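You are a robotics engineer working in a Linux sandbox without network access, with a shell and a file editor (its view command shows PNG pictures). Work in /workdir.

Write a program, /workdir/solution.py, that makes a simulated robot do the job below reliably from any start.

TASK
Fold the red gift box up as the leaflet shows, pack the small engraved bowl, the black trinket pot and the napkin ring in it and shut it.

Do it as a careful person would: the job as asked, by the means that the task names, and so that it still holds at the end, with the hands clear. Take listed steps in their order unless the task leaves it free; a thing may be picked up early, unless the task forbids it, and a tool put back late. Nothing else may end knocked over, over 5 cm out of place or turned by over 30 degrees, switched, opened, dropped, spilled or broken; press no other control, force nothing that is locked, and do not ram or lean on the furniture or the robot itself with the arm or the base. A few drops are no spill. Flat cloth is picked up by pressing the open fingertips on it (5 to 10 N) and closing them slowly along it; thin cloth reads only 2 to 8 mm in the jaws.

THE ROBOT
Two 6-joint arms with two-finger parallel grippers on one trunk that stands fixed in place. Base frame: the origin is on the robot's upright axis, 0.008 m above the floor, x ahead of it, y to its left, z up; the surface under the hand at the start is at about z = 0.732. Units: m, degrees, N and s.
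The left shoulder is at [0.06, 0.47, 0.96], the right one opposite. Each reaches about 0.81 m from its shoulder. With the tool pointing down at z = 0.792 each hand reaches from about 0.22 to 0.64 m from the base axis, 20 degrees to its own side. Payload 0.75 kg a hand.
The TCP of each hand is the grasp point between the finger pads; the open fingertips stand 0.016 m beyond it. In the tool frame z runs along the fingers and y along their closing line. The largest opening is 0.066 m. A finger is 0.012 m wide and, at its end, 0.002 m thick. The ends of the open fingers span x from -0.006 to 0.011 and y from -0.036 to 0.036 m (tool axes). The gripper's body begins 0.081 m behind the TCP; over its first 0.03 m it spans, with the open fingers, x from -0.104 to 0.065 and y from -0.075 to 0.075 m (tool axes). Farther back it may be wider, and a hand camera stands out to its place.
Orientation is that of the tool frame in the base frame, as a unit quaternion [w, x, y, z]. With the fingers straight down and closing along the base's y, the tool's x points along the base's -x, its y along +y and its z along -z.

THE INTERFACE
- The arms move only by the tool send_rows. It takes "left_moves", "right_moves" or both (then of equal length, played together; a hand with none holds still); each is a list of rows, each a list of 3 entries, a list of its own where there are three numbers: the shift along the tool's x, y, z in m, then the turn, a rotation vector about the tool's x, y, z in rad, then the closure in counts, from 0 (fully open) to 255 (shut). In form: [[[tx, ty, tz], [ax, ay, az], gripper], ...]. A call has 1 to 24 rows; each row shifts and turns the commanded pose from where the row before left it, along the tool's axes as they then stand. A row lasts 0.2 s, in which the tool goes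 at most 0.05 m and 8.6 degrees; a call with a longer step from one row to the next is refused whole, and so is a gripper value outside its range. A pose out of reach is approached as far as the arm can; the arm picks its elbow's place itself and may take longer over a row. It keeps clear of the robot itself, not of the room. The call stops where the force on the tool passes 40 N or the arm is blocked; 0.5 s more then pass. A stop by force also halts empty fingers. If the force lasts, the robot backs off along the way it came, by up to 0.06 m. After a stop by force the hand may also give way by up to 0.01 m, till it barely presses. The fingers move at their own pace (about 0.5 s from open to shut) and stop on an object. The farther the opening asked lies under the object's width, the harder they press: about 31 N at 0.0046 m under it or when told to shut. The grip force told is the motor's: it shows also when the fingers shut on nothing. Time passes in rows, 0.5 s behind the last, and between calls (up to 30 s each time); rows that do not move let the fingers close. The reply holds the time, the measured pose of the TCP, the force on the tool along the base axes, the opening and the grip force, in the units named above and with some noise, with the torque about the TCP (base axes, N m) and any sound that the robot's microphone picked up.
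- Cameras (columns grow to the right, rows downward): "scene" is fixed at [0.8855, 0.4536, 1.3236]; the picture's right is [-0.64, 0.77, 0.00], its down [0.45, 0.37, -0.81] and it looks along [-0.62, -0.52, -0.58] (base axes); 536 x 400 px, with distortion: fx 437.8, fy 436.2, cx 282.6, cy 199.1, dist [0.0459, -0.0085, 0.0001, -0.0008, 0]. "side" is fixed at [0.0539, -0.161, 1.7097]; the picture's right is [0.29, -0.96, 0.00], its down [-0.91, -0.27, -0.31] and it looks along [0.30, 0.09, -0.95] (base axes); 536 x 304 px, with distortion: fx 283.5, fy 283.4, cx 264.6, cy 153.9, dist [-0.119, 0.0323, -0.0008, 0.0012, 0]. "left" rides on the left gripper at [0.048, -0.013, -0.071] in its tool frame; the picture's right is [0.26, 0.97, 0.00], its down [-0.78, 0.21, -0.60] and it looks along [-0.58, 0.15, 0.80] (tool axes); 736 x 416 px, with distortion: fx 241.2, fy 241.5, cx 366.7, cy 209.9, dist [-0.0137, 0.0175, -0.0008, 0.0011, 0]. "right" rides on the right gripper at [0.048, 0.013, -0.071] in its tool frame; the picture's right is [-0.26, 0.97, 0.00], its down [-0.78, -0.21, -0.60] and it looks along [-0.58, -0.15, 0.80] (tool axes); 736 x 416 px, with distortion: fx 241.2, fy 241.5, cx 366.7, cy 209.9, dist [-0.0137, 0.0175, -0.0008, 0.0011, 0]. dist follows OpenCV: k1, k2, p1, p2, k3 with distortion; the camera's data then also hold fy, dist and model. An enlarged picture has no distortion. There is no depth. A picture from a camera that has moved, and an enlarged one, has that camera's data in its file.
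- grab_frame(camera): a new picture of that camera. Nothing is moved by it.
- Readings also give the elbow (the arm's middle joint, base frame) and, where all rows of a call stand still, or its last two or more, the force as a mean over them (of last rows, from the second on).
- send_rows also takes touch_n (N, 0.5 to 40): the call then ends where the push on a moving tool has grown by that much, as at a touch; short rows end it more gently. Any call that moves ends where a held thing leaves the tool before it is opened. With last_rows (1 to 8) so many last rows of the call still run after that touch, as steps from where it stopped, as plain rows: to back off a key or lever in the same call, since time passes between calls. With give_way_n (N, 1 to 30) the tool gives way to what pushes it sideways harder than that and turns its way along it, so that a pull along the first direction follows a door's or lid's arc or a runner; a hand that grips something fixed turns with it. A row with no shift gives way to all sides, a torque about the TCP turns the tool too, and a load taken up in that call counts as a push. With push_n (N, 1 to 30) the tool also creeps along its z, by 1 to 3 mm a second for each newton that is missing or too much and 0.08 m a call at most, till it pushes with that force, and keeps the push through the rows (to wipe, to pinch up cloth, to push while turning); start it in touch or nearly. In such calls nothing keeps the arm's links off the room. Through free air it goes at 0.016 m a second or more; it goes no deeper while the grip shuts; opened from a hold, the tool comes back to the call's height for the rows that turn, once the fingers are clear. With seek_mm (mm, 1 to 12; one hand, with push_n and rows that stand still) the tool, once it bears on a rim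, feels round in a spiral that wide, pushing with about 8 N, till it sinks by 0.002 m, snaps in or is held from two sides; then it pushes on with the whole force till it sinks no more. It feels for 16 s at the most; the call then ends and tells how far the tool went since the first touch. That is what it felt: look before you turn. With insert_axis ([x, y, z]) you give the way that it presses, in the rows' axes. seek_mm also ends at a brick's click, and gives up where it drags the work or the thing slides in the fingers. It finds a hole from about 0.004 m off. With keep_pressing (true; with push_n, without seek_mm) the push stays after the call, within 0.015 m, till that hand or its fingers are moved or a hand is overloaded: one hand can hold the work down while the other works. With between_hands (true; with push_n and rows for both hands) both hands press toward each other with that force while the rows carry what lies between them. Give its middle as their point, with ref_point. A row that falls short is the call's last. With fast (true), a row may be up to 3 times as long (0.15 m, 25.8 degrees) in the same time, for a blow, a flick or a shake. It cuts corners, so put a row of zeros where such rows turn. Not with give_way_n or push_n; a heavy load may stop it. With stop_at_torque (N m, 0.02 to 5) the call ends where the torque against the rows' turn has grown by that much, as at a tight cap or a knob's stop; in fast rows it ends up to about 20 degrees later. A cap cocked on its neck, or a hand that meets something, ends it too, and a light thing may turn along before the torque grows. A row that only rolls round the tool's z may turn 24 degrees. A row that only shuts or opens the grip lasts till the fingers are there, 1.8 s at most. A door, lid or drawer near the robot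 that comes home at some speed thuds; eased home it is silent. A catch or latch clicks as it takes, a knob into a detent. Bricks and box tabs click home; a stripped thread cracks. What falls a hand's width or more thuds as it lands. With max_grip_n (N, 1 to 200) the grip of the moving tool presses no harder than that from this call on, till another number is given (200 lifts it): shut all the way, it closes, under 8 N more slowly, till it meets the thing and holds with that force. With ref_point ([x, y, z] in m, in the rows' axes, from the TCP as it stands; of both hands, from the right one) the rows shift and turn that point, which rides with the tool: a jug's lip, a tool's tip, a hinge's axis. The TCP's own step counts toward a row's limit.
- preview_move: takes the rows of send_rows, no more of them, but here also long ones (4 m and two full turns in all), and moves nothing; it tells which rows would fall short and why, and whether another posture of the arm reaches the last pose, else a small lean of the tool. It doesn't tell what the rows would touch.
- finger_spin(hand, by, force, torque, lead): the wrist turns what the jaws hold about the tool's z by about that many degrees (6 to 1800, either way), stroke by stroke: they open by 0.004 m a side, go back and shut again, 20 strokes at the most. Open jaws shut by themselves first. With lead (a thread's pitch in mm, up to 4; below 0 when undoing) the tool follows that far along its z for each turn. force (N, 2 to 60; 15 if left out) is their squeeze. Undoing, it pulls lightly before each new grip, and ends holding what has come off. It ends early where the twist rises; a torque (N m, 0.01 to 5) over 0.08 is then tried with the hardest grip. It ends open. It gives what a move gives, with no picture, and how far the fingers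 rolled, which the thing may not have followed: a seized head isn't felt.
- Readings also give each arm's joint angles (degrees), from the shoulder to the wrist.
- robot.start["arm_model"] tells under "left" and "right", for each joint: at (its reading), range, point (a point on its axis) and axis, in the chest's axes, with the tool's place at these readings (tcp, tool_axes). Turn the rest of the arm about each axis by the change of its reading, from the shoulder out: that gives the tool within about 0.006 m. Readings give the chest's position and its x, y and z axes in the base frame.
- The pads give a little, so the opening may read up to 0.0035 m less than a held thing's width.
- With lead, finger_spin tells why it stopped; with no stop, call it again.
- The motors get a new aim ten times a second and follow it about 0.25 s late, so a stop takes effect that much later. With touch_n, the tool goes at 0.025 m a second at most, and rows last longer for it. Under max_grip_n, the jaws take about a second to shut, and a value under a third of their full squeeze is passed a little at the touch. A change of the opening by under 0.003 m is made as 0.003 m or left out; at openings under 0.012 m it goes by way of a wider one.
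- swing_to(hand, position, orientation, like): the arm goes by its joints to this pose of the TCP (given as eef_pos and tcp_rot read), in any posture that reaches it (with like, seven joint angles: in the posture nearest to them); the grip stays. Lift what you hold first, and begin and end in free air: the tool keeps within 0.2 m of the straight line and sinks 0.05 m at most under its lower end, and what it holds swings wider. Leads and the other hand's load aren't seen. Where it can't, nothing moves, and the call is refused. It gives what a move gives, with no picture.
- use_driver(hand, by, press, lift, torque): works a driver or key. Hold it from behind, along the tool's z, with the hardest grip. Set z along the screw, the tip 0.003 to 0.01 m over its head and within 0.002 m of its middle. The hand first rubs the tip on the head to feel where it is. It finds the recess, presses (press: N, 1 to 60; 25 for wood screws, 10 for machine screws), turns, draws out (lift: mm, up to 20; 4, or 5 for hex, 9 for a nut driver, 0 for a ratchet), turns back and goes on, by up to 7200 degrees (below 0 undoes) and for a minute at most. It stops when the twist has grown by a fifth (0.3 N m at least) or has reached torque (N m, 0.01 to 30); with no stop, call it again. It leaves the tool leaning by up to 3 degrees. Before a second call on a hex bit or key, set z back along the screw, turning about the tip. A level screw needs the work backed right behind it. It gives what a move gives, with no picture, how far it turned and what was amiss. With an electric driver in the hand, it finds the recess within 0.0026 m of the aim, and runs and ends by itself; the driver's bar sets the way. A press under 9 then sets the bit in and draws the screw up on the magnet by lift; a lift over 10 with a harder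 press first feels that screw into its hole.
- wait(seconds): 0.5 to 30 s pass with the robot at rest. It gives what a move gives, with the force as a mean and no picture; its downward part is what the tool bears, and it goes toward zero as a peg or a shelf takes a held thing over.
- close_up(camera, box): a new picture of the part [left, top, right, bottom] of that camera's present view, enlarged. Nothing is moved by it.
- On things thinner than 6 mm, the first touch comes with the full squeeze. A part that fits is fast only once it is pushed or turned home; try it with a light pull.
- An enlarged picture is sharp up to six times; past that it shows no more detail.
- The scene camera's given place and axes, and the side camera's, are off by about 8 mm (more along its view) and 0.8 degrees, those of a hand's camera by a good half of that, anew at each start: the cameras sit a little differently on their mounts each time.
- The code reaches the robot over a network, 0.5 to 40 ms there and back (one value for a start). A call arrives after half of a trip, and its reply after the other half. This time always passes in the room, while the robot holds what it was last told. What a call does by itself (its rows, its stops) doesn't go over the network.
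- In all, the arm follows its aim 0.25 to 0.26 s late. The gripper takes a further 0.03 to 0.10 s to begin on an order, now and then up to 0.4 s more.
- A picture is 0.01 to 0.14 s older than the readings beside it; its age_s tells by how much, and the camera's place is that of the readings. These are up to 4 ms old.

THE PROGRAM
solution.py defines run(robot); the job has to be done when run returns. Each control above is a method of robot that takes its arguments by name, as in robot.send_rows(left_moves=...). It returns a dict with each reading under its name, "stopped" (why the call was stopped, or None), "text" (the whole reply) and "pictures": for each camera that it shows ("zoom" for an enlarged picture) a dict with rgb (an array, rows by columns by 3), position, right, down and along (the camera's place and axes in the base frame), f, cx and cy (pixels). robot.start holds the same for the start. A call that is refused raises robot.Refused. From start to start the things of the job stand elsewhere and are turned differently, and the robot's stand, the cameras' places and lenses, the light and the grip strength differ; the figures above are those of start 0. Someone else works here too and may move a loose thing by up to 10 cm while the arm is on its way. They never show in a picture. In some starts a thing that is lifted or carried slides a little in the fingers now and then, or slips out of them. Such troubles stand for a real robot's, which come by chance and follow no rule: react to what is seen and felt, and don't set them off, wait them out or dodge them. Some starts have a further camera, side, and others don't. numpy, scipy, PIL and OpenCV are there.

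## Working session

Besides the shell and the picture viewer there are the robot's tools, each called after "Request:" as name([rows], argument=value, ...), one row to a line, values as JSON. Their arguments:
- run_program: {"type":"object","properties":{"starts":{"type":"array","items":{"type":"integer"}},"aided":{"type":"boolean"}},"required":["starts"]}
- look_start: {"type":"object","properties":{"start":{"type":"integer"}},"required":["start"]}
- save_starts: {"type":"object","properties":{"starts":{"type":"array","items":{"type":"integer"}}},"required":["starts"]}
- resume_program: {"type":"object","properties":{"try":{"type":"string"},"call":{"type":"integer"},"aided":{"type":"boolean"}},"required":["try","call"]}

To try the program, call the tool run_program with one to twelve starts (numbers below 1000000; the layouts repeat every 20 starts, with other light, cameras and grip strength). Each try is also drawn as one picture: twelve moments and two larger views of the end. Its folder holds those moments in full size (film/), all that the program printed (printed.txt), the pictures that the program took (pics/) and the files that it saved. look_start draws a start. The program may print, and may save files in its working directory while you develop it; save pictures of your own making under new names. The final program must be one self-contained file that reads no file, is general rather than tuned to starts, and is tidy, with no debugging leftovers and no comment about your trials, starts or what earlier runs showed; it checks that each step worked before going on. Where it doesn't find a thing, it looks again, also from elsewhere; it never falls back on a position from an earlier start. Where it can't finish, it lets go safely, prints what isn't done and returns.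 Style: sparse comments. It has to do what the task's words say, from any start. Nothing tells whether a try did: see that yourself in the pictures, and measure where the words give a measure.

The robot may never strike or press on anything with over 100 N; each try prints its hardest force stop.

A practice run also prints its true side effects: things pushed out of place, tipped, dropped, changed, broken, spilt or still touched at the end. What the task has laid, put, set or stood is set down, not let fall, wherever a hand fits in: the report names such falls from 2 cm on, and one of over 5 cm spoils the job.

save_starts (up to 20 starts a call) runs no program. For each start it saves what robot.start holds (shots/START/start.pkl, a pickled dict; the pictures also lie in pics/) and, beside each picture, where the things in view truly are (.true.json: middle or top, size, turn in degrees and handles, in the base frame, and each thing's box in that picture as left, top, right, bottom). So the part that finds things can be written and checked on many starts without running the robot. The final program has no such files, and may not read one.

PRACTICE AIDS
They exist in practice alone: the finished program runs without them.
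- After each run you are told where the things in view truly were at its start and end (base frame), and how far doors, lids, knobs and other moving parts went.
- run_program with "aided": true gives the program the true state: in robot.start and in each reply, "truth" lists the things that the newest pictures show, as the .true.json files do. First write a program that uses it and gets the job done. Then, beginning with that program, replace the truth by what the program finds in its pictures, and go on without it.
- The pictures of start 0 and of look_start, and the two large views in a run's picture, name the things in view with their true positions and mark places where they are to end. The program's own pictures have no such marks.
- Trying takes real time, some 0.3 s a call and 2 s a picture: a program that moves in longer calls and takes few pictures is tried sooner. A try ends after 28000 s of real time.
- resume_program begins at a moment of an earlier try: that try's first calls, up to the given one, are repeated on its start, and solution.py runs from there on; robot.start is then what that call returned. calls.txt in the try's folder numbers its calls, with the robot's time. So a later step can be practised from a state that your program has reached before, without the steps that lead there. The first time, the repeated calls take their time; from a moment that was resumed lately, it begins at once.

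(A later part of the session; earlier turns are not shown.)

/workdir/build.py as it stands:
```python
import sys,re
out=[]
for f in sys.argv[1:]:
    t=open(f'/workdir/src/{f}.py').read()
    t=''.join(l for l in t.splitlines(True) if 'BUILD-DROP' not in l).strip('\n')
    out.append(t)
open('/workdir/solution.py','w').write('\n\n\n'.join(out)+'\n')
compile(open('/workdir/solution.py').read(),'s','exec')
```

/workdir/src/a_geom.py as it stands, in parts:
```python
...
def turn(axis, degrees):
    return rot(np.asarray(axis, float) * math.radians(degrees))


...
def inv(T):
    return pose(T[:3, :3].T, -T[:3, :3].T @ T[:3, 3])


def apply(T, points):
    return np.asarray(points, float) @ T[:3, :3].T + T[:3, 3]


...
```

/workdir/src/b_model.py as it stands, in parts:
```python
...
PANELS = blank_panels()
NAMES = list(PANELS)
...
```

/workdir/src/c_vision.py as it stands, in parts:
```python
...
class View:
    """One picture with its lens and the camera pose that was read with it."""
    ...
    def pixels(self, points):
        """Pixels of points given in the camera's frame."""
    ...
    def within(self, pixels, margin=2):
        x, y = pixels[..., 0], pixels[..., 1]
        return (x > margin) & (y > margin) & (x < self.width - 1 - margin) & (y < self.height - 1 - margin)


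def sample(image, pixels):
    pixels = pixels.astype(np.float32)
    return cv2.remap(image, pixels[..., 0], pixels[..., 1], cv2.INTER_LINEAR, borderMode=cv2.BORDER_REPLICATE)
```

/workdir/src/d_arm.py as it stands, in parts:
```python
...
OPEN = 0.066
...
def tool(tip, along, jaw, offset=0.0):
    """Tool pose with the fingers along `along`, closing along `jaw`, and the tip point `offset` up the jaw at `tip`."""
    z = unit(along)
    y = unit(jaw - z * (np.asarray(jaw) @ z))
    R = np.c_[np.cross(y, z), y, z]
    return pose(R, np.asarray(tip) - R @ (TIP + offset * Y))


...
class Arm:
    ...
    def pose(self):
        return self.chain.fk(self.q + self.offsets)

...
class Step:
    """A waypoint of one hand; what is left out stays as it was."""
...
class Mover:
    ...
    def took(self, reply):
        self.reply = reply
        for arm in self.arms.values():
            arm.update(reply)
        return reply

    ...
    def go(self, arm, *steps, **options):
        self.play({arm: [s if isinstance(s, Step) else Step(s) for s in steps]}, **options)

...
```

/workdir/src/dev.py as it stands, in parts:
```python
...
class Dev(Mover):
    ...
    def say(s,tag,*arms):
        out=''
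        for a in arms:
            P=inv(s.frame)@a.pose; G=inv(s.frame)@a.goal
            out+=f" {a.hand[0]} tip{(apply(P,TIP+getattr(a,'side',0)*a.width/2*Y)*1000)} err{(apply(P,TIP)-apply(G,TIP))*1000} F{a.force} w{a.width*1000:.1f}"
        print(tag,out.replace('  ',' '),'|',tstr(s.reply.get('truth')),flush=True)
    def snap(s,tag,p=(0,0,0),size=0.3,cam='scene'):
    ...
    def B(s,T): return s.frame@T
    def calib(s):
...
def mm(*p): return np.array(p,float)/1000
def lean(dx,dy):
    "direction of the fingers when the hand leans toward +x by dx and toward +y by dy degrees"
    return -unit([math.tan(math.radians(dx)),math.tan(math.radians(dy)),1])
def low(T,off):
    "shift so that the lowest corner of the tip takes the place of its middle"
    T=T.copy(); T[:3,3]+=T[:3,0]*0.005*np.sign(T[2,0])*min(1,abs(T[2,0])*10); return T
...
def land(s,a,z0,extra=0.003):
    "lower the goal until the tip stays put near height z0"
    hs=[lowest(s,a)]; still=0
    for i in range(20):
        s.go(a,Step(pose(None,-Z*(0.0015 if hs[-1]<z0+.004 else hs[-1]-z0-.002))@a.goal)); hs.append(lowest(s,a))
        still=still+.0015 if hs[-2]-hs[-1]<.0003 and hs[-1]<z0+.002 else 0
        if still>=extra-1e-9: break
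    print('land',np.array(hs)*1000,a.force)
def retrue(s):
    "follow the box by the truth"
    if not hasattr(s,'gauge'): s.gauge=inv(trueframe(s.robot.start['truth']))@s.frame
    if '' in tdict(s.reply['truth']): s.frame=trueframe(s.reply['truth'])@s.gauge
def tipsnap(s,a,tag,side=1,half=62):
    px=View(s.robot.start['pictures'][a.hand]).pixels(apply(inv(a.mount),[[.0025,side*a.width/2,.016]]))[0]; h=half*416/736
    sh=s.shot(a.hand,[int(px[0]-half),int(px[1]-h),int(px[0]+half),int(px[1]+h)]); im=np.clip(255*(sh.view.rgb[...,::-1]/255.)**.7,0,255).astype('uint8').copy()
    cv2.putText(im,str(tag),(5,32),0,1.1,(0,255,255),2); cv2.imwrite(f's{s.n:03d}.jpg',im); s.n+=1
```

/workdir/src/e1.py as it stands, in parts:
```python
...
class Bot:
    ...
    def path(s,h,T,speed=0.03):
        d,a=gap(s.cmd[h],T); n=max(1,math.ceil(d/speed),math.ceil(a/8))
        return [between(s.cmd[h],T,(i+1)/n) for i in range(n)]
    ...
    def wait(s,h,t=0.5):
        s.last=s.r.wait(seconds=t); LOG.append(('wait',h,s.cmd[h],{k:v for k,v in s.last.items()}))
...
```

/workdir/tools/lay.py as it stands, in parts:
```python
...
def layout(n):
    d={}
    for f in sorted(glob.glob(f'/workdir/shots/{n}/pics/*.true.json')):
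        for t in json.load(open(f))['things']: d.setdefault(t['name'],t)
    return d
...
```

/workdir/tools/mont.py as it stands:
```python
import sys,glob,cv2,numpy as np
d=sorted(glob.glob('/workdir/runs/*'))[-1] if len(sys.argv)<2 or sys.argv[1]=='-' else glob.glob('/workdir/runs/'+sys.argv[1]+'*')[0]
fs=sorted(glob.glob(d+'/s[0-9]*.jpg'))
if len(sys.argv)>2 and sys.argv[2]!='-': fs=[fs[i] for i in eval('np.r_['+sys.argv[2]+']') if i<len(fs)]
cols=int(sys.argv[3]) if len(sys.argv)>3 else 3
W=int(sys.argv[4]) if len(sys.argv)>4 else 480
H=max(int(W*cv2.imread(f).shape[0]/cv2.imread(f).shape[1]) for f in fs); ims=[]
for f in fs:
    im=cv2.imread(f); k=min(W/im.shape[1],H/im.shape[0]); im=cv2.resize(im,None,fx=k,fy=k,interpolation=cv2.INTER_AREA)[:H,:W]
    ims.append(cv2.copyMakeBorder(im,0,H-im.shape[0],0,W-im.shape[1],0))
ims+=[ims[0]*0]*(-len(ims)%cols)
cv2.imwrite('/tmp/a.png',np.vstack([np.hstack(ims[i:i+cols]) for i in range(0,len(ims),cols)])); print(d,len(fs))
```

View /workdir/start0/pics/000_scene.png

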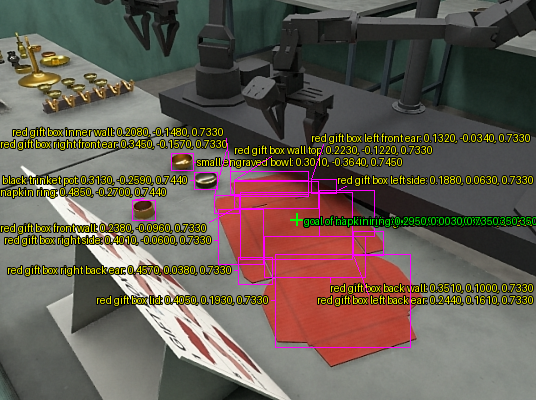

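```bash
cd /workdir && ls runs/023_start6 runs/023_start6/film; cat runs/023_start6/printed.txt | cut -c1-260; cat shots/6/pics/*scene*.true.json | head -c 5000
```

```text
runs/023_start6:
calls.txt
film
film.png
pics
printed.txt
s000.jpg
s001.jpg
s002.jpg
s003.jpg
s004.jpg
s005.jpg
s006.jpg
s007.jpg
s008.jpg
s009.jpg
s010.jpg
s011.jpg
s012.jpg
solution.py

runs/023_start6/film:
00_0s.png
01_6s.png
02_11s.png
03_17s.png
04_23s.png
05_30s.png
06_44s.png
07_51s.png
08_59s.png
09_64s.png
10_69s.png
11_73s.png
cal [3. 4. 5. 7. 3. 5. 3. 5. 4. 5. 4. 5.] [384.6 120.8 737.6] [ 0.7  0.1  0.  -0.2 -2.1  1.2] [-1.7  0.3 -0.1  1.8  1.8 -1.3]
mounts [(array([-4.3, -3.3, -3.6]), array([-3.8, -3.2, -3.4])), (array([ 4.7, -2.1, -5.1]), array([ 5.1, -2.2, -4.8]))]
land [8.4 5.2 6.  2.1 1.7 1.6] [ -5.7 -11.    4.5]
hold  r tip[-57.5  4.1  3.1] err[-2.5 -0.4 2.7] F[ 0.3 8.3 20. ] w0.0 |  box[381, 123, 739] y-1 t0
land [ 6.6 -0.3 -0.5 -0.8] [-6.5  3.6  2.6]
close  l tip[147.  43.5  1.1] err[ 2.8 3.4 -1. ] F[1. 1.8 1. ] w45.0 r tip[-58.5  4.  3.2] err[-3.5 -0.5 2.8] F[-0.5 8. 20.1] w0.0 | fS=1 box[379, 123, 739] y0 t0
2  l tip[149.  41.8  5.4] err[6.9 1.7 4.3] F[ 19.7 -10.3 -4.5] w45.1 | fS=6 box[379, 123, 739] y0 t0
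4  l tip[142.3 41.1  4.3] err[0.9 1. 1.5] F[ 7.2 -3.9 -3.8] w44.0 | fS=1 box[379, 123, 739] y0 t0
7  l tip[140.9 41.5  4.9] err[-0.1 1.4 -0.5] F[ 9. -4.4 -4.1] w44.0 | fS=1 box[379, 123, 739] y0 t0
10  l tip[140.3 40.5  8.8] err[-0.3 0.4 0.6] F[12. -8.1 -3.7] w44.0 | fS=1 box[379, 123, 739] y0 t0
13  l tip[140.2 40.6 11.7] err[0.3 0.5 0.8] F[10.4 -7.3 -3.6] w44.0 | fS=1 box[379, 123, 739] y0 t0
16  l tip[139.4 39.4 14.5] err[ 0.3 -0.7 0.9] F[11.8 -7.2 -2.8] w44.0 | fS=1 box[379, 123, 739] y0 t0
20  l tip[137.3 39.3 17.2] err[-0.5 -0.8 0.2] F[ 7.1 -4.9 -3.3] w44.0 | fS=1 box[379, 123, 739] y0 t0
25  l tip[135.6 39.5 21.9] err[-0.1 -0.6 0.8] F[10.8 -6.4 -2.3] w44.0 | fS=1 box[379, 123, 739] y0 t0
30  l tip[133.1 39.  25.9] err[-0.1 -1.  1. ] F[12.3 -7.8 -3.7] w44.0 | fS=1 box[379, 123, 739] y0 t0
40  l tip[127.2 39.4 32.3] err[ 0.1 -0.6 0.4] F[11.4 -6.8 -2. ] w44.0 | fS=1 box[379, 123, 739] y0 t0
free  l tip[165.4 40.1  9.8] err[-0.4 0.2 1. ] F[-14.  6.6  2. ] w44.0 r tip[-56.4  4.8  3.1] err[-3.5 -0.6 2.7] F[-1.4 6.5 24. ] w0.0 |  box[379, 123, 739] y0 t0
{"time_s": 0.0, "things": [{"name": "red gift box", "centre": [0.381, 0.123, 0.739], "size": [0.193, 0.173, 0.003], "yaw": -1.0, "tilt": 0, "foot_top_z": [0.738, 0.741], "box": [284, 193, 401, 267]}, {"name": "small engraved bowl", "centre": [0.375, -0.149, 0.75], "size": [0.057, 0.057, 0.025], "yaw": -117.0, "tilt": 0, "foot_top_z": [0.738, 0.763], "box": [383, 158, 405, 175]}, {"name": "red gift box inside", "top": [0.381, 0.125, 0.741], "size": [0.166, 0.136], "yaw": -1.0}, {"name": "black trinket pot", "centre": [0.471, -0.169, 0.749], "size": [0.052, 0.052, 0.022], "yaw": 127.0, "tilt": 0, "foot_top_z": [0.738, 0.76], "box": [352, 148, 372, 163]}, {"name": "napkin ring", "centre": [0.579, -0.065, 0.75], "size": [0.042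, 0.042, 0.024], "yaw": -116.0, "tilt": 0, "foot_top_z": [0.738, 0.762], "box": [300, 153, 316, 168]}, {"name": "red gift box front wall", "centre": [0.379, 0.01, 0.739], "moves": "turns", "axis": [-1.0, 0.01, 0.0], "pivot": [0.38, 0.037, 0.739], "now": -0.0, "shut_open": [90.0, 0.0], "box": [323, 182, 410, 221]}, {"name": "red gift box left side", "centre": [0.257, 0.125, 0.739], "moves": "turns", "axis": [0.01, 1.0, 0.0], "pivot": [0.284, 0.124, 0.739], "now": 0.0, "shut_open": [90.0, 0.0], "box": [368, 222, 424, 277]}, {"name": "red gift box left front ear", "centre": [0.256, 0.012, 0.739], "handles": [[0.267, -0.011, 0.739]], "moves": "turns", "axis": [-1.0, 0.01, 0.0], "pivot": [0.256, 0.042, 0.739], "now": -0.0, "shut_open": [90.0, 0.0], "box": [402, 208, 429, 229]}, {"name": "red gift box wall top", "centre": [0.379, -0.02, 0.739], "moves": "turns", "axis": [-1.0, 0.01, 0.0], "pivot": [0.379, -0.016, 0.739], "now": -0.0, "shut_open": [90.0, 0.0], "box": [336, 182, 409, 208]}, {"name": "red gift box inner wall", "centre": [0.379, -0.049, 0.739], "handles": [[0.378, -0.067, 0.739]], "moves": "turns", "axis": [-1.0, 0.01, 0.0], "pivot": [0.379, -0.023, 0.739], "now": -0.0, "shut_open": [90.0, 0.0], "box": [337, 173, 415, 207]}, {"name": "red gift box back wall", "centre": [0.382, 0.237, 0.739], "moves": "turns", "axis": [1.0, -0.01, 0.0], "pivot": [0.382, 0.21, 0.739], "now": -0.0, "shut_open": [90.0, 0.0], "box": [269, 231, 368, 285]}, {"name": "red gift box right side", "centre": [0.504, 0.122, 0.739], "moves": "turns", "axis": [-0.01, -1.0, 0.0], "pivot": [0.477, 0.122, 0.739], "now": 0.0, "shut_open": [90.0, 0.0], "box": [264, 187, 323, 231]}, {"name": "red gift box left back ear", "centre": [0.259, 0.237, 0.739], "handles": [[0.27, 0.26, 0.739]], "moves": "turns",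 "axis": [1.0, -0.01, 0.0], "pivot": [0.258, 0.208, 0.739], "now": 0.0, "shut_open": [90.0, 0.0], "box": [356, 266, 393, 295]}, {"name": "red gift box right front ear", "centre": [0.502, 0.009, 0.739], "handles": [[0.498, -0.013, 0.739]], "moves": "turns", "axis": [-1.0, 0.01, 0.0], "pivot": [0.503, 0.039, 0.739], "now": -0.0, "shut_open": [90.0, 0.0], "box": [305, 178, 333, 193]}, {"name": "red gift box right back ear", "centre": [0.505, 0.234, 0.739], "handles": [[0.501, 0.257, 0.739]], "moves": "turns", "axis": [1.0, -0.01, 0.0], "pivot": [0.505, 0.205, 0.739], "now": 0.0, "shut_open": [90.0, 0.0], "box": [253, 223, 283, 246]}, {"name": "red gift box lid", "centre": [0.383, 0.345, 0.739], "moves": "turns", "axis": [1.0, -0.01, 0.0], "pivot": [0.382, 0.263, 0.739], "now": 0.0, "shut_open": [90.0, 0.0], "box": [219, 246, 354, 347]}]}
```

```bash
cd /workdir && cat > src/x.py <<'EOF'
def run(robot):
    s=Dev(robot); s.calib(); L,R=s.left,s.right; L.side=1; retrue(s)
    H=lambda z:s.B(low(tool(mm(-128,20,z),lean(-5,-28),-X),0))
    s.go(R,Step(H(80),opening=0),H(10)); land(s,R,.0016,.0015); s.go(R,Step(force=[3,0,-20]),Step()); s.say('hold',R); retrue(s)
    def F(r,th,dz=0,w=OPEN):
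        p=mm(-96.5+r*math.cos(math.radians(th)),40,r*math.sin(math.radians(th))-1.+dz)
        return s.B(tool(p,lean(5,0),X,w/2))
    s.go(L,Step(F(251,0,40),opening=OPEN),F(251,0,10)); land(s,L,-.0012); tipsnap(s,L,'down')
    w=.044
    s.go(L,Step(opening=w),Step()); s.say('close',L,R); tipsnap(s,L,'close')
    for th in (1,3,6,10,15,20,25,30,35,40):
        s.go(L,Step(F(238,th,w=w),speed=.005)); s.say(th,L)
        if th in(3,10,20,30,40): tipsnap(s,L,th)
    s.snap('top',size=.6)
    s.go(L,Step(F(265,40,w=w),speed=.005),Step()); s.say('free',L,R); s.snap('free',size=.6); s.snap('free',cam='left')
    s.took(robot.wait(seconds=10)); s.say('wait',L)
    s.go(R,Step(H(60),force=[0,0,0]),Step()); s.say('off',L,R); s.snap('off',size=.6); s.snap('free',cam='left')
    s.took(robot.wait(seconds=30)); s.say('wait',L)
EOF
python3 build.py a_geom b_model c_vision d_arm e_track dev x
```

```text
(no output)
```

Request:
run_program(starts=[6], aided=true)

```text
start 6: the program crashed; ended at 51 s after 31 calls; force stops 0; side effects: none; picture: runs/024_start6/film.png
truly, at the start (base frame, m): red gift box middle [0.381, 0.123, 0.739], turned -1.0 degrees; small engraved bowl middle [0.375, -0.149, 0.75], turned -117.0 degrees; red gift box inside top [0.381, 0.125, 0.741], turned -1.0 degrees; black trinket pot middle [0.471, -0.169, 0.749], turned 127.0 degrees; napkin ring middle [0.579, -0.065, 0.75], turned -116.0 degrees; red gift box front wall middle [0.379, 0.01, 0.739], turned to -0.0 degrees (shut 90.0, open 0.0); red gift box left side middle [0.257, 0.125, 0.739], turned to 0.0 degrees (shut 90.0, open 0.0); red gift box left front ear middle [0.256, 0.012, 0.739], turned to -0.0 degrees (shut 90.0, open 0.0); red gift box wall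 top middle [0.379, -0.02, 0.739], turned to -0.0 degrees (shut 90.0, open 0.0); red gift box inner wall middle [0.379, -0.049, 0.739], turned to -0.0 degrees (shut 90.0, open 0.0); red gift box back wall middle [0.382, 0.237, 0.739], turned to -0.0 degrees (shut 90.0, open 0.0); red gift box right side middle [0.504, 0.122, 0.739], turned to 0.0 degrees (shut 90.0, open 0.0); red gift box left back ear middle [0.259, 0.237, 0.739], turned to 0.0 degrees (shut 90.0, open 0.0); red gift box right front ear middle [0.502, 0.009, 0.739], turned to -0.0 degrees (shut 90.0, open 0.0); red gift box right back ear middle [0.505, 0.234, 0.739], turned to 0.0 degrees (shut 90.0, open 0.0); red gift box lid middle [0.383, 0.345, 0.739], turned to 0.0 degrees (shut 90.0, open 0.0)
truly, at the end (base frame, m): red gift box middle [0.381, 0.123, 0.739], turned -1.0 degrees; small engraved bowl middle [0.375, -0.149, 0.75], turned -117.0 degrees; red gift box inside top [0.381, 0.125, 0.741], turned -1.0 degrees; black trinket pot middle [0.471, -0.169, 0.749], turned 127.0 degrees; napkin ring middle [0.579, -0.065, 0.75], turned -116.0 degrees; red gift box left side middle [0.257, 0.125, 0.739], turned to 0.0 degrees (shut 90.0, open 0.0); red gift box left back ear middle [0.259, 0.237, 0.739], turned to 0.0 degrees (shut 90.0, open 0.0); red gift box left front ear middle [0.256, 0.012, 0.739], turned to -0.0 degrees (shut 90.0, open 0.0); red gift box back wall middle [0.382, 0.237, 0.739], turned to -0.0 degrees (shut 90.0, open 0.0); red gift box front wall middle [0.379, 0.01, 0.739], turned to -0.0 degrees (shut 90.0, open 0.0); red gift box wall top middle [0.379, -0.02, 0.739], turned to -0.0 degrees (shut 90.0, open 0.0); red gift box left lid wing middle [0.271, 0.349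, 0.739], turned to 0.0 degrees (shut 90.0, open 0.0); red gift box lid middle [0.383, 0.345, 0.739], turned to 0.0 degrees (shut 90.0, open 0.0); red gift box inner wall middle [0.379, -0.049, 0.739], turned to -0.0 degrees (shut 90.0, open 0.0); red gift box right side middle [0.504, 0.122, 0.739], turned to 0.0 degrees (shut 90.0, open 0.0); red gift box lid flap middle [0.384, 0.448, 0.739], turned to 0.0 degrees (shut 90.0, open 0.0)
truly, parts that move: red gift box front wall turns from 90 (shut) to 0 (open) degrees: -0 at the start, -0 to -0 on the way, -0 at the end; red gift box left side turns from 90 (shut) to 0 (open) degrees: 0 at the start, 0 to 0 on the way, 0 at the end; red gift box left front ear turns from 90 (shut) to 0 (open) degrees: -0 at the start, -0 to -0 on the way, -0 at the end; red gift box wall top turns from 90 (shut) to 0 (open) degrees: -0 at the start, -0 to -0 on the way, -0 at the end; red gift box inner wall turns from 90 (shut) to 0 (open) degrees: -0 at the start, -0 to -0 on the way, -0 at the end; red gift box back wall turns from 90 (shut) to 0 (open) degrees: -0 at the start, -0 to -0 on the way, -0 at the end; red gift box right side turns from 90 (shut) to 0 (open) degrees: 0 at the start, 0 to 0 on the way, 0 at the end; red gift box left back ear turns from 90 (shut) to 0 (open) degrees: 0 at the start, 0 to 0 on the way, 0 at the end
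cal [3. 4. 5. 6. 3. 5. 3. 5. 5. 4. 3. 5.] [384.6 121.1 737.8] [ 0.7  0.   0.  -0.2 -2.   1.2] [-1.7  0.4 -0.1  1.9  1.8 -1.4]
mounts [(array([-4.3, -3.3, -3.6]), array([-3.8, -3.2, -3.4])), (array([ 4.7, -2.1, -5.1]), array([ 5.1, -2.2, -4.8]))]
Traceback (most recent call last):
  File "solution.py", line 654, in run
    s.go(R,Step(H(80),opening=0),H(10)); land(s,R,.0016,.0015); s.go(R,Step(force=[3,0,-20]),Step()); s.say('hold',R); retrue(s)
    ~~~~^^^^^^^^^^^^^^^^^^^^^^^^^^^^^^^
  File "solution.py", line 373, in go
    self.play({arm: [s if isinstance(s, Step) else Step(s) for s in steps]}, **options)
    ~~~~~~~~~^^^^^^^^^^^^^^^^^^^^^^^^^^^^^^^^^^^^^^^^^^^^^^^^^^^^^^^^^^^^^^^^^^^^^^^^^^
  File "solution.py", line 370, in play
    raise Failed(reply["stopped"] or reply["text"])
<run_path>.Failed: clock: 50.9
left_eef_pos: [0.2997, 0.3009, 0.9494]
left_tcp_rot: [-0.002, 0.383, 0.924, 0.002]
left_force: [5.8, -2.5, -1.3]
left_wrist_torque: [-0.15, -0.1, 0.01]
left_width: 0.0659
left_grip_force: 0.0
left_joint angles: [35.3, -7.9, 0.0, 120.7, -0.1, 67.5, -9.7]
left_elbow: [0.0749, 0.4599, 1.2649]
right_eef_pos: [0.2415, 0.151, 0.7833]
right_tcp_rot: [0.212, -0.679, 0.688, 0.144]
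right_force: [-3.4, -11.3, 6.0]
right_wrist_torque: [-0.24, 0.22, 0.15]
right_width: 0.0
right_grip_force: 22.8
right_joint angles: [72.8, 54.2, 0.0, 61.5, 5.1, 34.9, -19.9]
right_elbow: [0.1418, -0.204, 1.0867]
right hand out of reach, approached as far as the arm can: row 22 (row 22: the arm would meet the robot's body; short by 0.009 m and 0.0 degrees)
right joints allow a turn about the tool's z of: [120.0, 0.0]
chest position: [0.0, 0.0003, 0.9598]
chest axes: [[1.0, 0.0, 0.0], [0.0, 1.0, 0.0], [0.0, 0.0, 1.0]]
```

```bash
cd /workdir && sed -i 's/mm(-128,20,z),lean(-5,-28)/mm(-114,20,z),lean(5,-28)/' src/x.py && python3 build.py a_geom b_model c_vision d_arm e_track dev x
```

```text
(no output)
```

Request:
run_program(starts=[6], aided=true)

```text
start 6: the program ran to its end; ended at 121 s after 69 calls; force stops 0; side effects: none; picture: runs/025_start6/film.png
truly, at the start (base frame, m): red gift box middle [0.381, 0.123, 0.739], turned -1.0 degrees; small engraved bowl middle [0.375, -0.149, 0.75], turned -117.0 degrees; red gift box inside top [0.381, 0.125, 0.741], turned -1.0 degrees; black trinket pot middle [0.471, -0.169, 0.749], turned 127.0 degrees; napkin ring middle [0.579, -0.065, 0.75], turned -116.0 degrees; red gift box front wall middle [0.379, 0.01, 0.739], turned to -0.0 degrees (shut 90.0, open 0.0); red gift box left side middle [0.257, 0.125, 0.739], turned to 0.0 degrees (shut 90.0, open 0.0); red gift box left front ear middle [0.256, 0.012, 0.739], turned to -0.0 degrees (shut 90.0, open 0.0); red gift box wall top middle [0.379, -0.02, 0.739], turned to -0.0 degrees (shut 90.0, open 0.0); red gift box inner wall middle [0.379, -0.049, 0.739], turned to -0.0 degrees (shut 90.0, open 0.0); red gift box back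 wall middle [0.382, 0.237, 0.739], turned to -0.0 degrees (shut 90.0, open 0.0); red gift box right side middle [0.504, 0.122, 0.739], turned to 0.0 degrees (shut 90.0, open 0.0); red gift box left back ear middle [0.259, 0.237, 0.739], turned to 0.0 degrees (shut 90.0, open 0.0); red gift box right front ear middle [0.502, 0.009, 0.739], turned to -0.0 degrees (shut 90.0, open 0.0); red gift box right back ear middle [0.505, 0.234, 0.739], turned to 0.0 degrees (shut 90.0, open 0.0); red gift box lid middle [0.383, 0.345, 0.739], turned to 0.0 degrees (shut 90.0, open 0.0)
truly, at the end (base frame, m): red gift box middle [0.379, 0.112, 0.739], turned 1.0 degrees; small engraved bowl middle [0.375, -0.149, 0.75], turned -117.0 degrees; red gift box inside top [0.379, 0.114, 0.741], turned 1.0 degrees; black trinket pot middle [0.471, -0.169, 0.749], turned 127.0 degrees; napkin ring middle [0.579, -0.065, 0.75], turned -116.0 degrees; red gift box left side middle [0.256, 0.111, 0.742], turned to 6.4 degrees (shut 90.0, open 0.0); red gift box left back ear middle [0.255, 0.223, 0.743], turned to 0.7 degrees (shut 90.0, open 0.0); red gift box back wall middle [0.377, 0.225, 0.739], turned to 0.0 degrees (shut 90.0, open 0.0); red gift box left front ear middle [0.257, -0.002, 0.742], turned to 0.0 degrees (shut 90.0, open 0.0); red gift box right side middle [0.502, 0.113, 0.739], turned to 0.2 degrees (shut 90.0, open 0.0); red gift box front wall middle [0.38, -0.001, 0.739], turned to 0.4 degrees (shut 90.0, open 0.0); red gift box right back ear middle [0.501, 0.226, 0.739], turned to 0.1 degrees (shut 90.0, open 0.0); red gift box left lid wing middle [0.264, 0.336, 0.74], turned to 1.2 degrees (shut 90.0, open 0.0); red gift box wall top middle [0.38, -0.031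, 0.74], turned to -0.0 degrees (shut 90.0, open 0.0); red gift box lid middle [0.376, 0.333, 0.739], turned to -0.0 degrees (shut 90.0, open 0.0); red gift box inner wall middle [0.38, -0.06, 0.74], turned to 0.0 degrees (shut 90.0, open 0.0)
truly, parts that move: red gift box front wall turns from 90 (shut) to 0 (open) degrees: -0 at the start, -0 to 2.8 on the way, 0.4 at the end; red gift box left side turns from 90 (shut) to 0 (open) degrees: 0 at the start, 0 to 23.9 on the way, 6.4 at the end; red gift box left front ear turns from 90 (shut) to 0 (open) degrees: -0 at the start, -0 to -0 on the way, 0 at the end; red gift box wall top turns from 90 (shut) to 0 (open) degrees: -0 at the start, -0 to -0 on the way, -0 at the end; red gift box inner wall turns from 90 (shut) to 0 (open) degrees: -0 at the start, -0 to -0 on the way, 0 at the end; red gift box back wall turns from 90 (shut) to 0 (open) degrees: -0 at the start, -0 to 7 on the way, 0 at the end; red gift box right side turns from 90 (shut) to 0 (open) degrees: 0 at the start, 0 to 4.9 on the way, 0.2 at the end; red gift box left back ear turns from 90 (shut) to 0 (open) degrees: 0 at the start, 0 to 0.7 on the way, 0.7 at the end
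cal [3. 4. 5. 6. 2. 6. 3. 5. 4. 5. 4. 5.] [384.5 120.6 736.9] [ 0.8  0.2  0.  -0.2 -2.2  1.2] [-1.7  0.3  0.1  1.9  1.7 -1.3]
mounts [(array([-4.3, -3.3, -3.6]), array([-3.8, -3.2, -3.4])), (array([ 4.8, -2.1, -5.1]), array([ 5.1, -2.2, -4.8]))]
land [10.3  5.2  4.6  4.3  1.7  1.7] [-2.8 -8.5  3.7]
hold  r tip[-115.7  25.1  3.4] err[-1.7 0.7 3.8] F[ 2.3 16.9 20.4] w0.0 |  box[381, 123, 739] y-1 t0
land [ 6.4  1.2 -1.2 -1.4 -1.4] [-11.    7.7   5.4]
close  l tip[147.4 44.2  1. ] err[3.4 4.1 1. ] F[-1.5 4.7 1.8] w44.8 r tip[-116.6  25.1  3.5] err[-2.6 0.7 3.8] F[ 0. 11.7 25.1] w0.0 |  box[380, 124, 740] y0 t0
1  l tip[147.5 44.1  3.3] err[ 5.8 4. -0. ] F[11.2 -1.8 -3.4] w44.5 | nS=1 box[380, 124, 741] y0 t1
3  l tip[147.  43.9 13.7] err[5.7 3.8 2. ] F[13. -6.7 -2.7] w44.3 | nS=3 fS=1 B=1 box[380, 124, 745] y0 t3
6  l tip[146.2 44.  25.1] err[5.9 3.9 1. ] F[14. -6. -3.6] w44.2 | nS=6 fS=2 B=2 F=1 nW=1 box[379, 124, 749] y0 t6
10  l tip[144.  43.8 43.3] err[5.9 3.5 2.7] F[13.9 -6.4 -4.4] w44.3 | nS=10 fS=3 B=3 F=2 nW=1 box[378, 124, 756] y0 t10
15  l tip[139.7 43.4 62.9] err[6. 3.1 2. ] F[15.4 -6. -3.1] w44.5 | nS=14 fS=4 B=4 F=2 nW=2 box[377, 124, 763] y0 t14
20  l tip[133.2 43.2 83.5] err[5.8 3. 2.8] F[14.3 -5.2 -2.4] w44.5 | nS=19 fS=5 B=6 F=2 nW=2 box[374, 124, 771] y0 t19
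25  l tip[125.1 42.9 102.8] err[5.6 2.6 2.9] F[14.2 -6.2 -1. ] w44.5 | nS=24 fS=5 B=7 F=3 nW=3 box[371, 124, 778] y0 t24
30  l tip[111.7 40.9 121. ] err[2.4 0.7 2.8] F[ 8.8 -5.9 -0.8] w43.5 | nS=1 nBE=1 fS=1 F=1 nW=1 box[380, 124, 740] y0 t1
35  l tip[ 98.7 38.6 136.8] err[ 0.5 -1.5 1.3] F[ 8.5 -7.2 0.1] w43.5 | nS=2 nBE=1 nW=1 box[380, 123, 743] y0 t2
40  l tip[ 86.2 38.3 151.7] err[ 0.7 -1.7 -0.3] F[ 8. -6.7 -0.2] w43.5 | nS=2 nBE=1 nW=1 box[380, 123, 743] y0 t2
free  l tip[105.2 39.4 168.6] err[-1.1 -0.7 -0.8] F[-8.6 6.5 -1.5] w43.5 r tip[-116.6  24.9  3.5] err[-2.6 0.5 3.9] F[ 1.7 11.2 24.7] w0.0 | nS=2 nBE=1 nW=1 box[380, 123, 743] y0 t2
wait  l tip[105.3 39.6 168.6] err[-0.9 -0.5 -0.8] F[-9.1 6.5 -2.5] w43.5 | nS=2 nBE=1 nW=1 box[380, 123, 743] y0 t2
off  l tip[105.4 39.7 168.6] err[-0.8 -0.4 -0.8] F[-8.7 5.9 -2.3] w43.5 r tip[-115.6  23.  64.1] err[-1.6 -1.4 1.7] F[-0.1 -1.7 -3.2] w0.0 | nS=6 nBE=1 nW=1 box[379, 112, 739] y1 t0
wait  l tip[105.4 39.7 168.7] err[-0.8 -0.4 -0.7] F[-8.3 7. -1.1] w43.5 | nS=6 nBE=1 nW=1 box[379, 112, 739] y1 t0
```

```bash
cd /workdir && python3 tools/mont.py 025 - 3 1800 && ls runs/025_start6
```

```text
/workdir/runs/025_start6 12
calls.txt
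film
film.png
pics
printed.txt
s000.jpg
s001.jpg
s002.jpg
s003.jpg
s004.jpg
s005.jpg
s006.jpg
s007.jpg
s008.jpg
s009.jpg
s010.jpg
s011.jpg
solution.py
```

View /tmp/a.png

```text
read_image /tmp/a.png failed: ret.returncode=1, ret.stderr=b'convert: the picture is 5400x5316 pixels; each side may be at most 4096\n'
```

```bash
cd /workdir && cat tools/mont.py; python3 tools/mont.py 025 - 3 520
```

```text
import sys,glob,cv2,numpy as np
d=sorted(glob.glob('/workdir/runs/*'))[-1] if len(sys.argv)<2 or sys.argv[1]=='-' else glob.glob('/workdir/runs/'+sys.argv[1]+'*')[0]
fs=sorted(glob.glob(d+'/s[0-9]*.jpg'))
if len(sys.argv)>2 and sys.argv[2]!='-': fs=[fs[i] for i in eval('np.r_['+sys.argv[2]+']') if i<len(fs)]
cols=int(sys.argv[3]) if len(sys.argv)>3 else 3
W=int(sys.argv[4]) if len(sys.argv)>4 else 480
H=max(int(W*cv2.imread(f).shape[0]/cv2.imread(f).shape[1]) for f in fs); ims=[]
for f in fs:
    im=cv2.imread(f); k=min(W/im.shape[1],H/im.shape[0]); im=cv2.resize(im,None,fx=k,fy=k,interpolation=cv2.INTER_AREA)[:H,:W]
    ims.append(cv2.copyMakeBorder(im,0,H-im.shape[0],0,W-im.shape[1],0))
ims+=[ims[0]*0]*(-len(ims)%cols)
cv2.imwrite('/tmp/a.png',np.vstack([np.hstack(ims[i:i+cols]) for i in range(0,len(ims),cols)])); print(d,len(fs))
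/workdir/runs/025_start6 12
```

View /tmp/a.png

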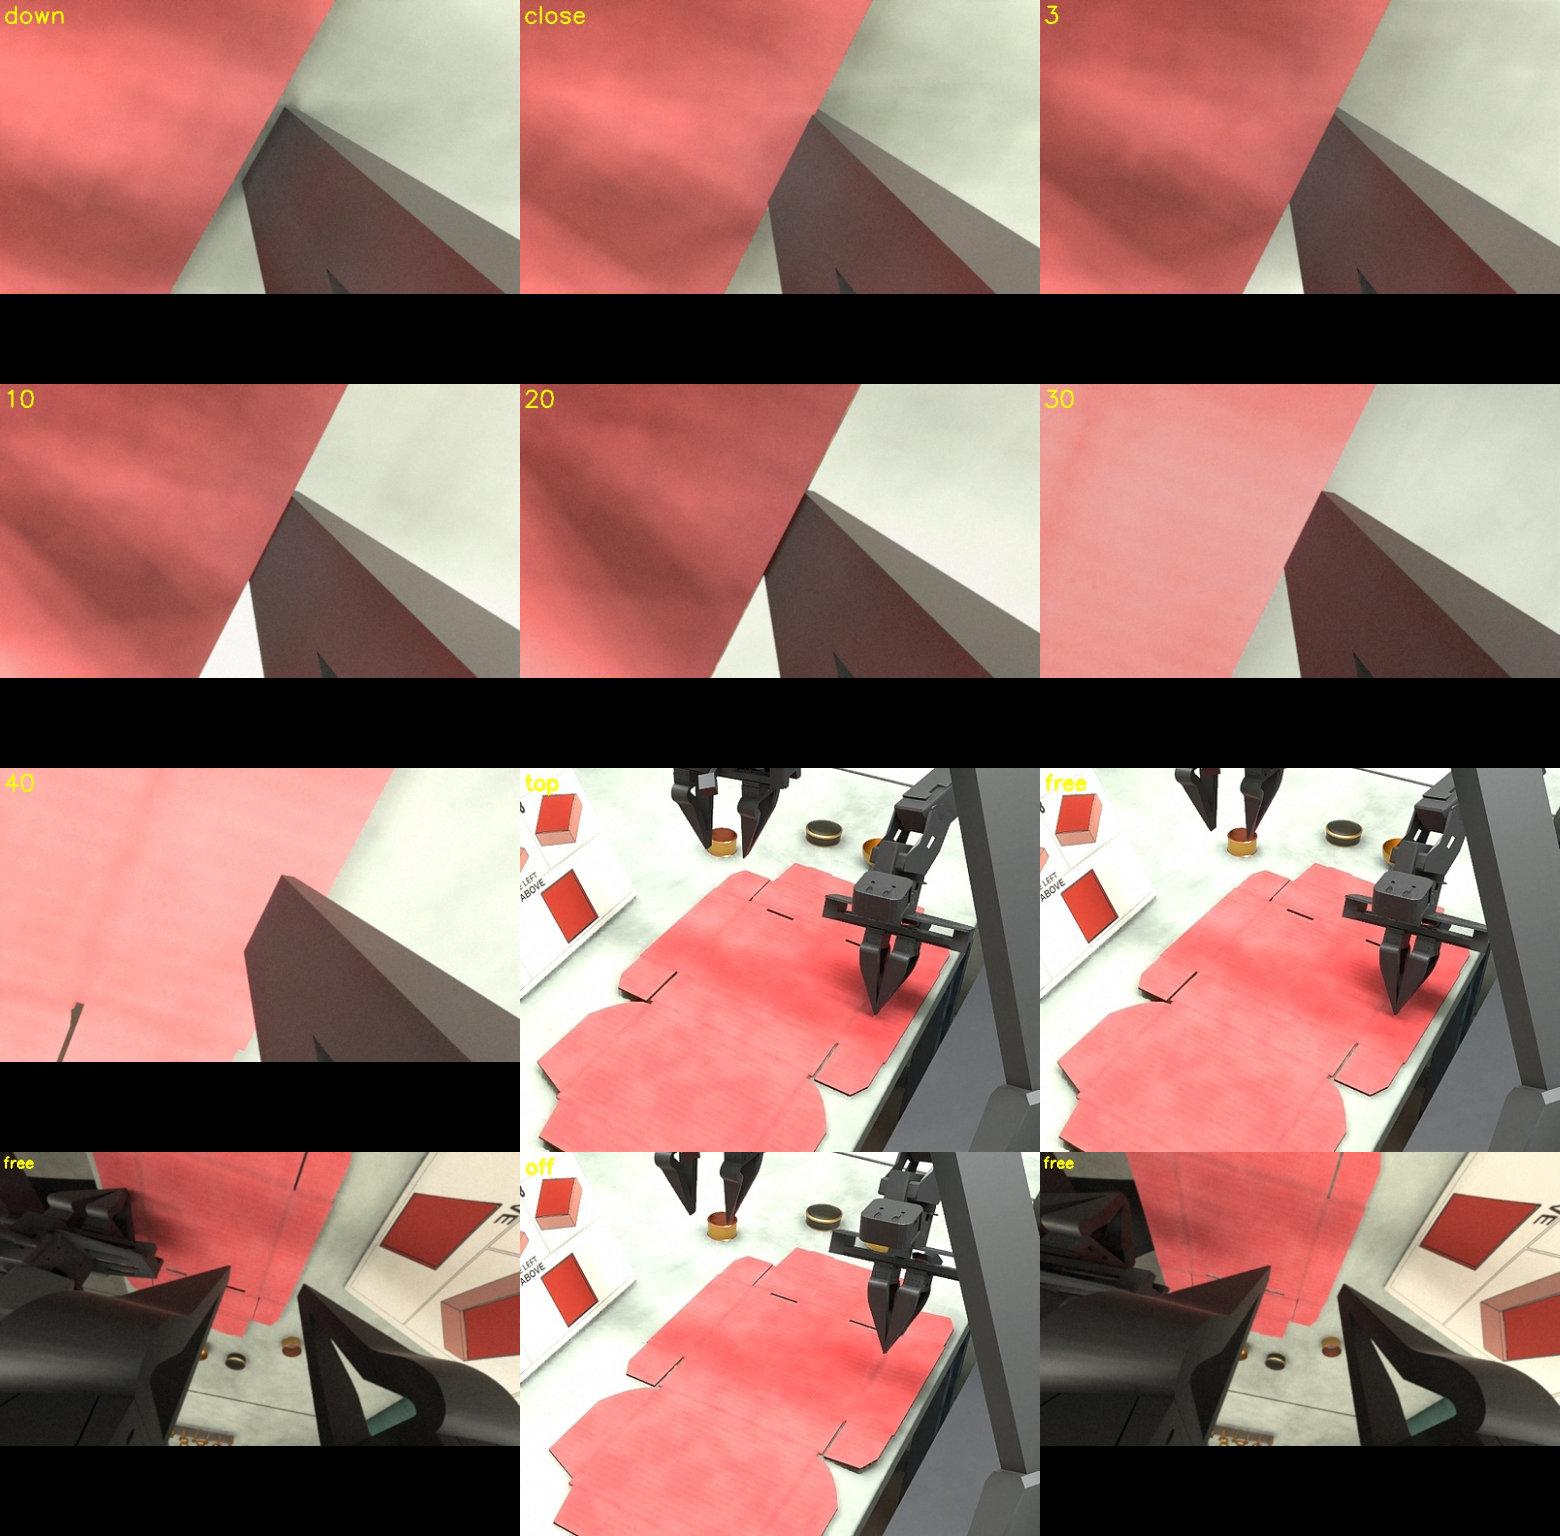

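```bash
cd /workdir && cat tools/lay.py; cat tools/top.py; python3 tools/lay.py; ls -la /tmp/*.png | head -20
```

```text
import sys,json,glob; sys.path.insert(0,'/workdir/src')
from dev import *
def layout(n):
    d={}
    for f in sorted(glob.glob(f'/workdir/shots/{n}/pics/*.true.json')):
        for t in json.load(open(f))['things']: d.setdefault(t['name'],t)
    return d
if __name__=='__main__':
  ims=[]
  for n in range(20):
    d=layout(n); b=d['red gift box']; F=pose(turn(Z,b['yaw']),b['centre']); l=d.get('leaflet')
    im=np.full((300,390,3),255,'uint8'); px=lambda p:(int(195-p[1]*290),int(290-(p[0])*290))
    for k in NAMES: cv2.polylines(im,[np.array([px(p) for p in apply(F,np.c_[PANELS[k][3],np.zeros(len(PANELS[k][3]))])])],True,(0,0,220),1,16)
    for k in('small engraved bowl','black trinket pot','napkin ring'):
        if k in d: cv2.circle(im,px(d[k]['centre']),int(d[k]['size'][0]*145),(0,140,200),-1)
    if l:
        T=pose(turn(Z,l['yaw']),l['centre']); a,c=l['size'][0]/2,l['size'][1]/2
        cv2.polylines(im,[np.array([px(p) for p in apply(T,[[a,c,0],[a,-c,0],[-a,-c,0],[-a,c,0]])])],True,(200,0,0),1,16)
    cv2.line(im,px((.165,.7)),px((.165,-.7)),(0,0,0))
    for sg in(1,-1): cv2.circle(im,px((.06,.47*sg)),int(.57*290),(0,160,0))
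    cv2.putText(im,str(n),(5,20),0,.7,0,2); ims.append(im)
    print(n,b['centre'],b['yaw'],l and (l['centre'],l['yaw'],l['size']))
  cv2.imwrite('/tmp/a.png',np.vstack([np.hstack(ims[i:i+4]) for i in range(0,20,4)]))
import sys,json,glob; sys.path.insert(0,'/workdir/tools')
from flatfit import *
ims=[]
for s in range(20):
    d=pickle.load(open(f'shots/{s}/start.pkl','rb')); T={}
    for f in glob.glob(f'shots/{s}/pics/*.true.json'):
        for x in json.load(open(f))['things']: T[x['name']]=x
    F=trueframe(T.values()); res=0.003
    xs=np.arange(0.85,0.0,-res); ys=np.arange(0.7,-0.5,-res); Xg,Yg=np.meshgrid(xs,ys,indexing='ij')
    P=np.stack([Xg,Yg,np.full_like(Xg,F[2,3])],-1).reshape(-1,3)
    v=View(d['pictures']['side']); px=v.pixels(apply(inv(v.read),P)).reshape(*Xg.shape,2)
    im=sample(v.rgb[...,::-1].copy(),px)
    pix=lambda p:(int((0.7-p[1])/res),int((0.85-p[0])/res))
    for k in NAMES:
        cv2.polylines(im,[np.array([pix(p) for p in apply(F,np.c_[PANELS[k][3],np.zeros(len(PANELS[k][3]))])])],True,(0,255,255),1)
    for sy in(.47,-.47): cv2.circle(im,pix((.06,sy)),int(.58/res),(255,255,0),1)
    cv2.putText(im,str(s),(5,20),0,.7,(255,255,255),2); ims.append(im)
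    L=T.get('leaflet')
    print(s,F[:3,3],round(math.degrees(math.atan2(F[1,0],F[0,0]))),[apply(inv(F),T[k]['centre'])[:2] for k in('small engraved bowl','black trinket pot','napkin ring')], L and (apply(inv(F),L['centre'])[:2],round(L['yaw']-math.degrees(math.atan2(F[1,0],F[0,0])))), set(T)-{k for k in T if 'gift' in k}-{'small engraved bowl','black trinket pot','napkin ring','leaflet'})
cv2.imwrite('/tmp/a.png',np.vstack([np.hstack(ims[i:i+4]) for i in range(0,20,4)]))
0 [0.295, 0.002, 0.733] -30.0 None
1 [0.401, 0.247, 0.734] -5.0 ([0.744, 0.246, 0.865], -101.0, [0.42, 0.193, 0.265])
2 [0.28, 0.073, 0.733] 25.0 None
3 [0.365, 0.044, 0.741] 23.0 None
4 [0.415, 0.158, 0.745] 16.0 None
5 [0.385, 0.131, 0.737] 20.0 None
6 [0.381, 0.123, 0.739] -1.0 None
7 [0.428, 0.134, 0.751] 0.0 None
8 [0.409, 0.106, 0.747] 15.0 None
9 [0.425, 0.116, 0.738] -10.0 None
10 [0.343, 0.128, 0.745] 20.0 None
11 [0.422, 0.003, 0.742] -14.0 None
12 [0.377, -0.009, 0.747] 2.0 None
13 [0.368, 0.084, 0.75] -2.0 None
14 [0.437, 0.097, 0.745] -1.0 None
15 [0.373, -0.013, 0.748] -10.0 None
16 [0.346, 0.193, 0.745] -2.0 None
17 [0.443, 0.056, 0.749] 3.0 None
18 [0.325, 0.139, 0.738] 7.0 None
19 [0.258, 0.208, 0.735] 4.0 ([0.646, 0.222, 0.866], -87.0, [0.42, 0.193, 0.265])
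-rw-r--r-- 1 agent agent  306044 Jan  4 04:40 /tmp/a.png
-rw-r--r-- 1 agent agent 1480338 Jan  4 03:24 /tmp/b.png
-rw-r--r-- 1 agent agent 3697734 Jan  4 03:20 /tmp/sc0.png
-rw-r--r-- 1 agent agent 1739855 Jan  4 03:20 /tmp/sc1.png
```

```bash
cd /workdir && cat > tools/top2.py <<'EOF'
import sys,json,glob; sys.path.insert(0,'/workdir/tools')
from lay import *
ims=[]
for s in eval(sys.argv[1]):
    d=pickle.load(open(f'shots/{s}/start.pkl','rb')); T=layout(s); b=T['red gift box']; F=pose(turn(Z,b['yaw']),b['centre']); res=0.0034
    xs=np.arange(0.9,0.05,-res); ys=np.arange(0.72,-0.6,-res); Xg,Yg=np.meshgrid(xs,ys,indexing='ij')
    P=np.stack([Xg,Yg,np.full_like(Xg,F[2,3])],-1).reshape(-1,3)
    v=View(d['pictures'][sys.argv[2]]); c=apply(inv(v.read),P); px=v.pixels(c).reshape(*Xg.shape,2)
    im=sample(v.rgb[...,::-1].copy(),px); im[~v.within(px)]=0
    pix=lambda p:(int((0.72-p[1])/res),int((0.9-p[0])/res))
    for k in NAMES:
        cv2.polylines(im,[np.array([pix(p) for p in apply(F,np.c_[PANELS[k][3],np.zeros(len(PANELS[k][3]))])])],True,(0,255,255),1)
    for x in np.arange(.1,.9,.1):
        for y in np.arange(-.6,.7,.1): cv2.circle(im,pix((x,y)),2 if abs(y)<.01 or abs(x-.4)<.01 else 1,(255,0,0),-1)
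    cv2.putText(im,str(s),(5,20),0,.7,(255,255,255),2); ims.append(im)
cv2.imwrite('/tmp/a.png',np.vstack([np.hstack(ims[i:i+4]) for i in range(0,len(ims),4)]))
EOF
python3 tools/top2.py "range(20)" side
```

```text
(no output)
```

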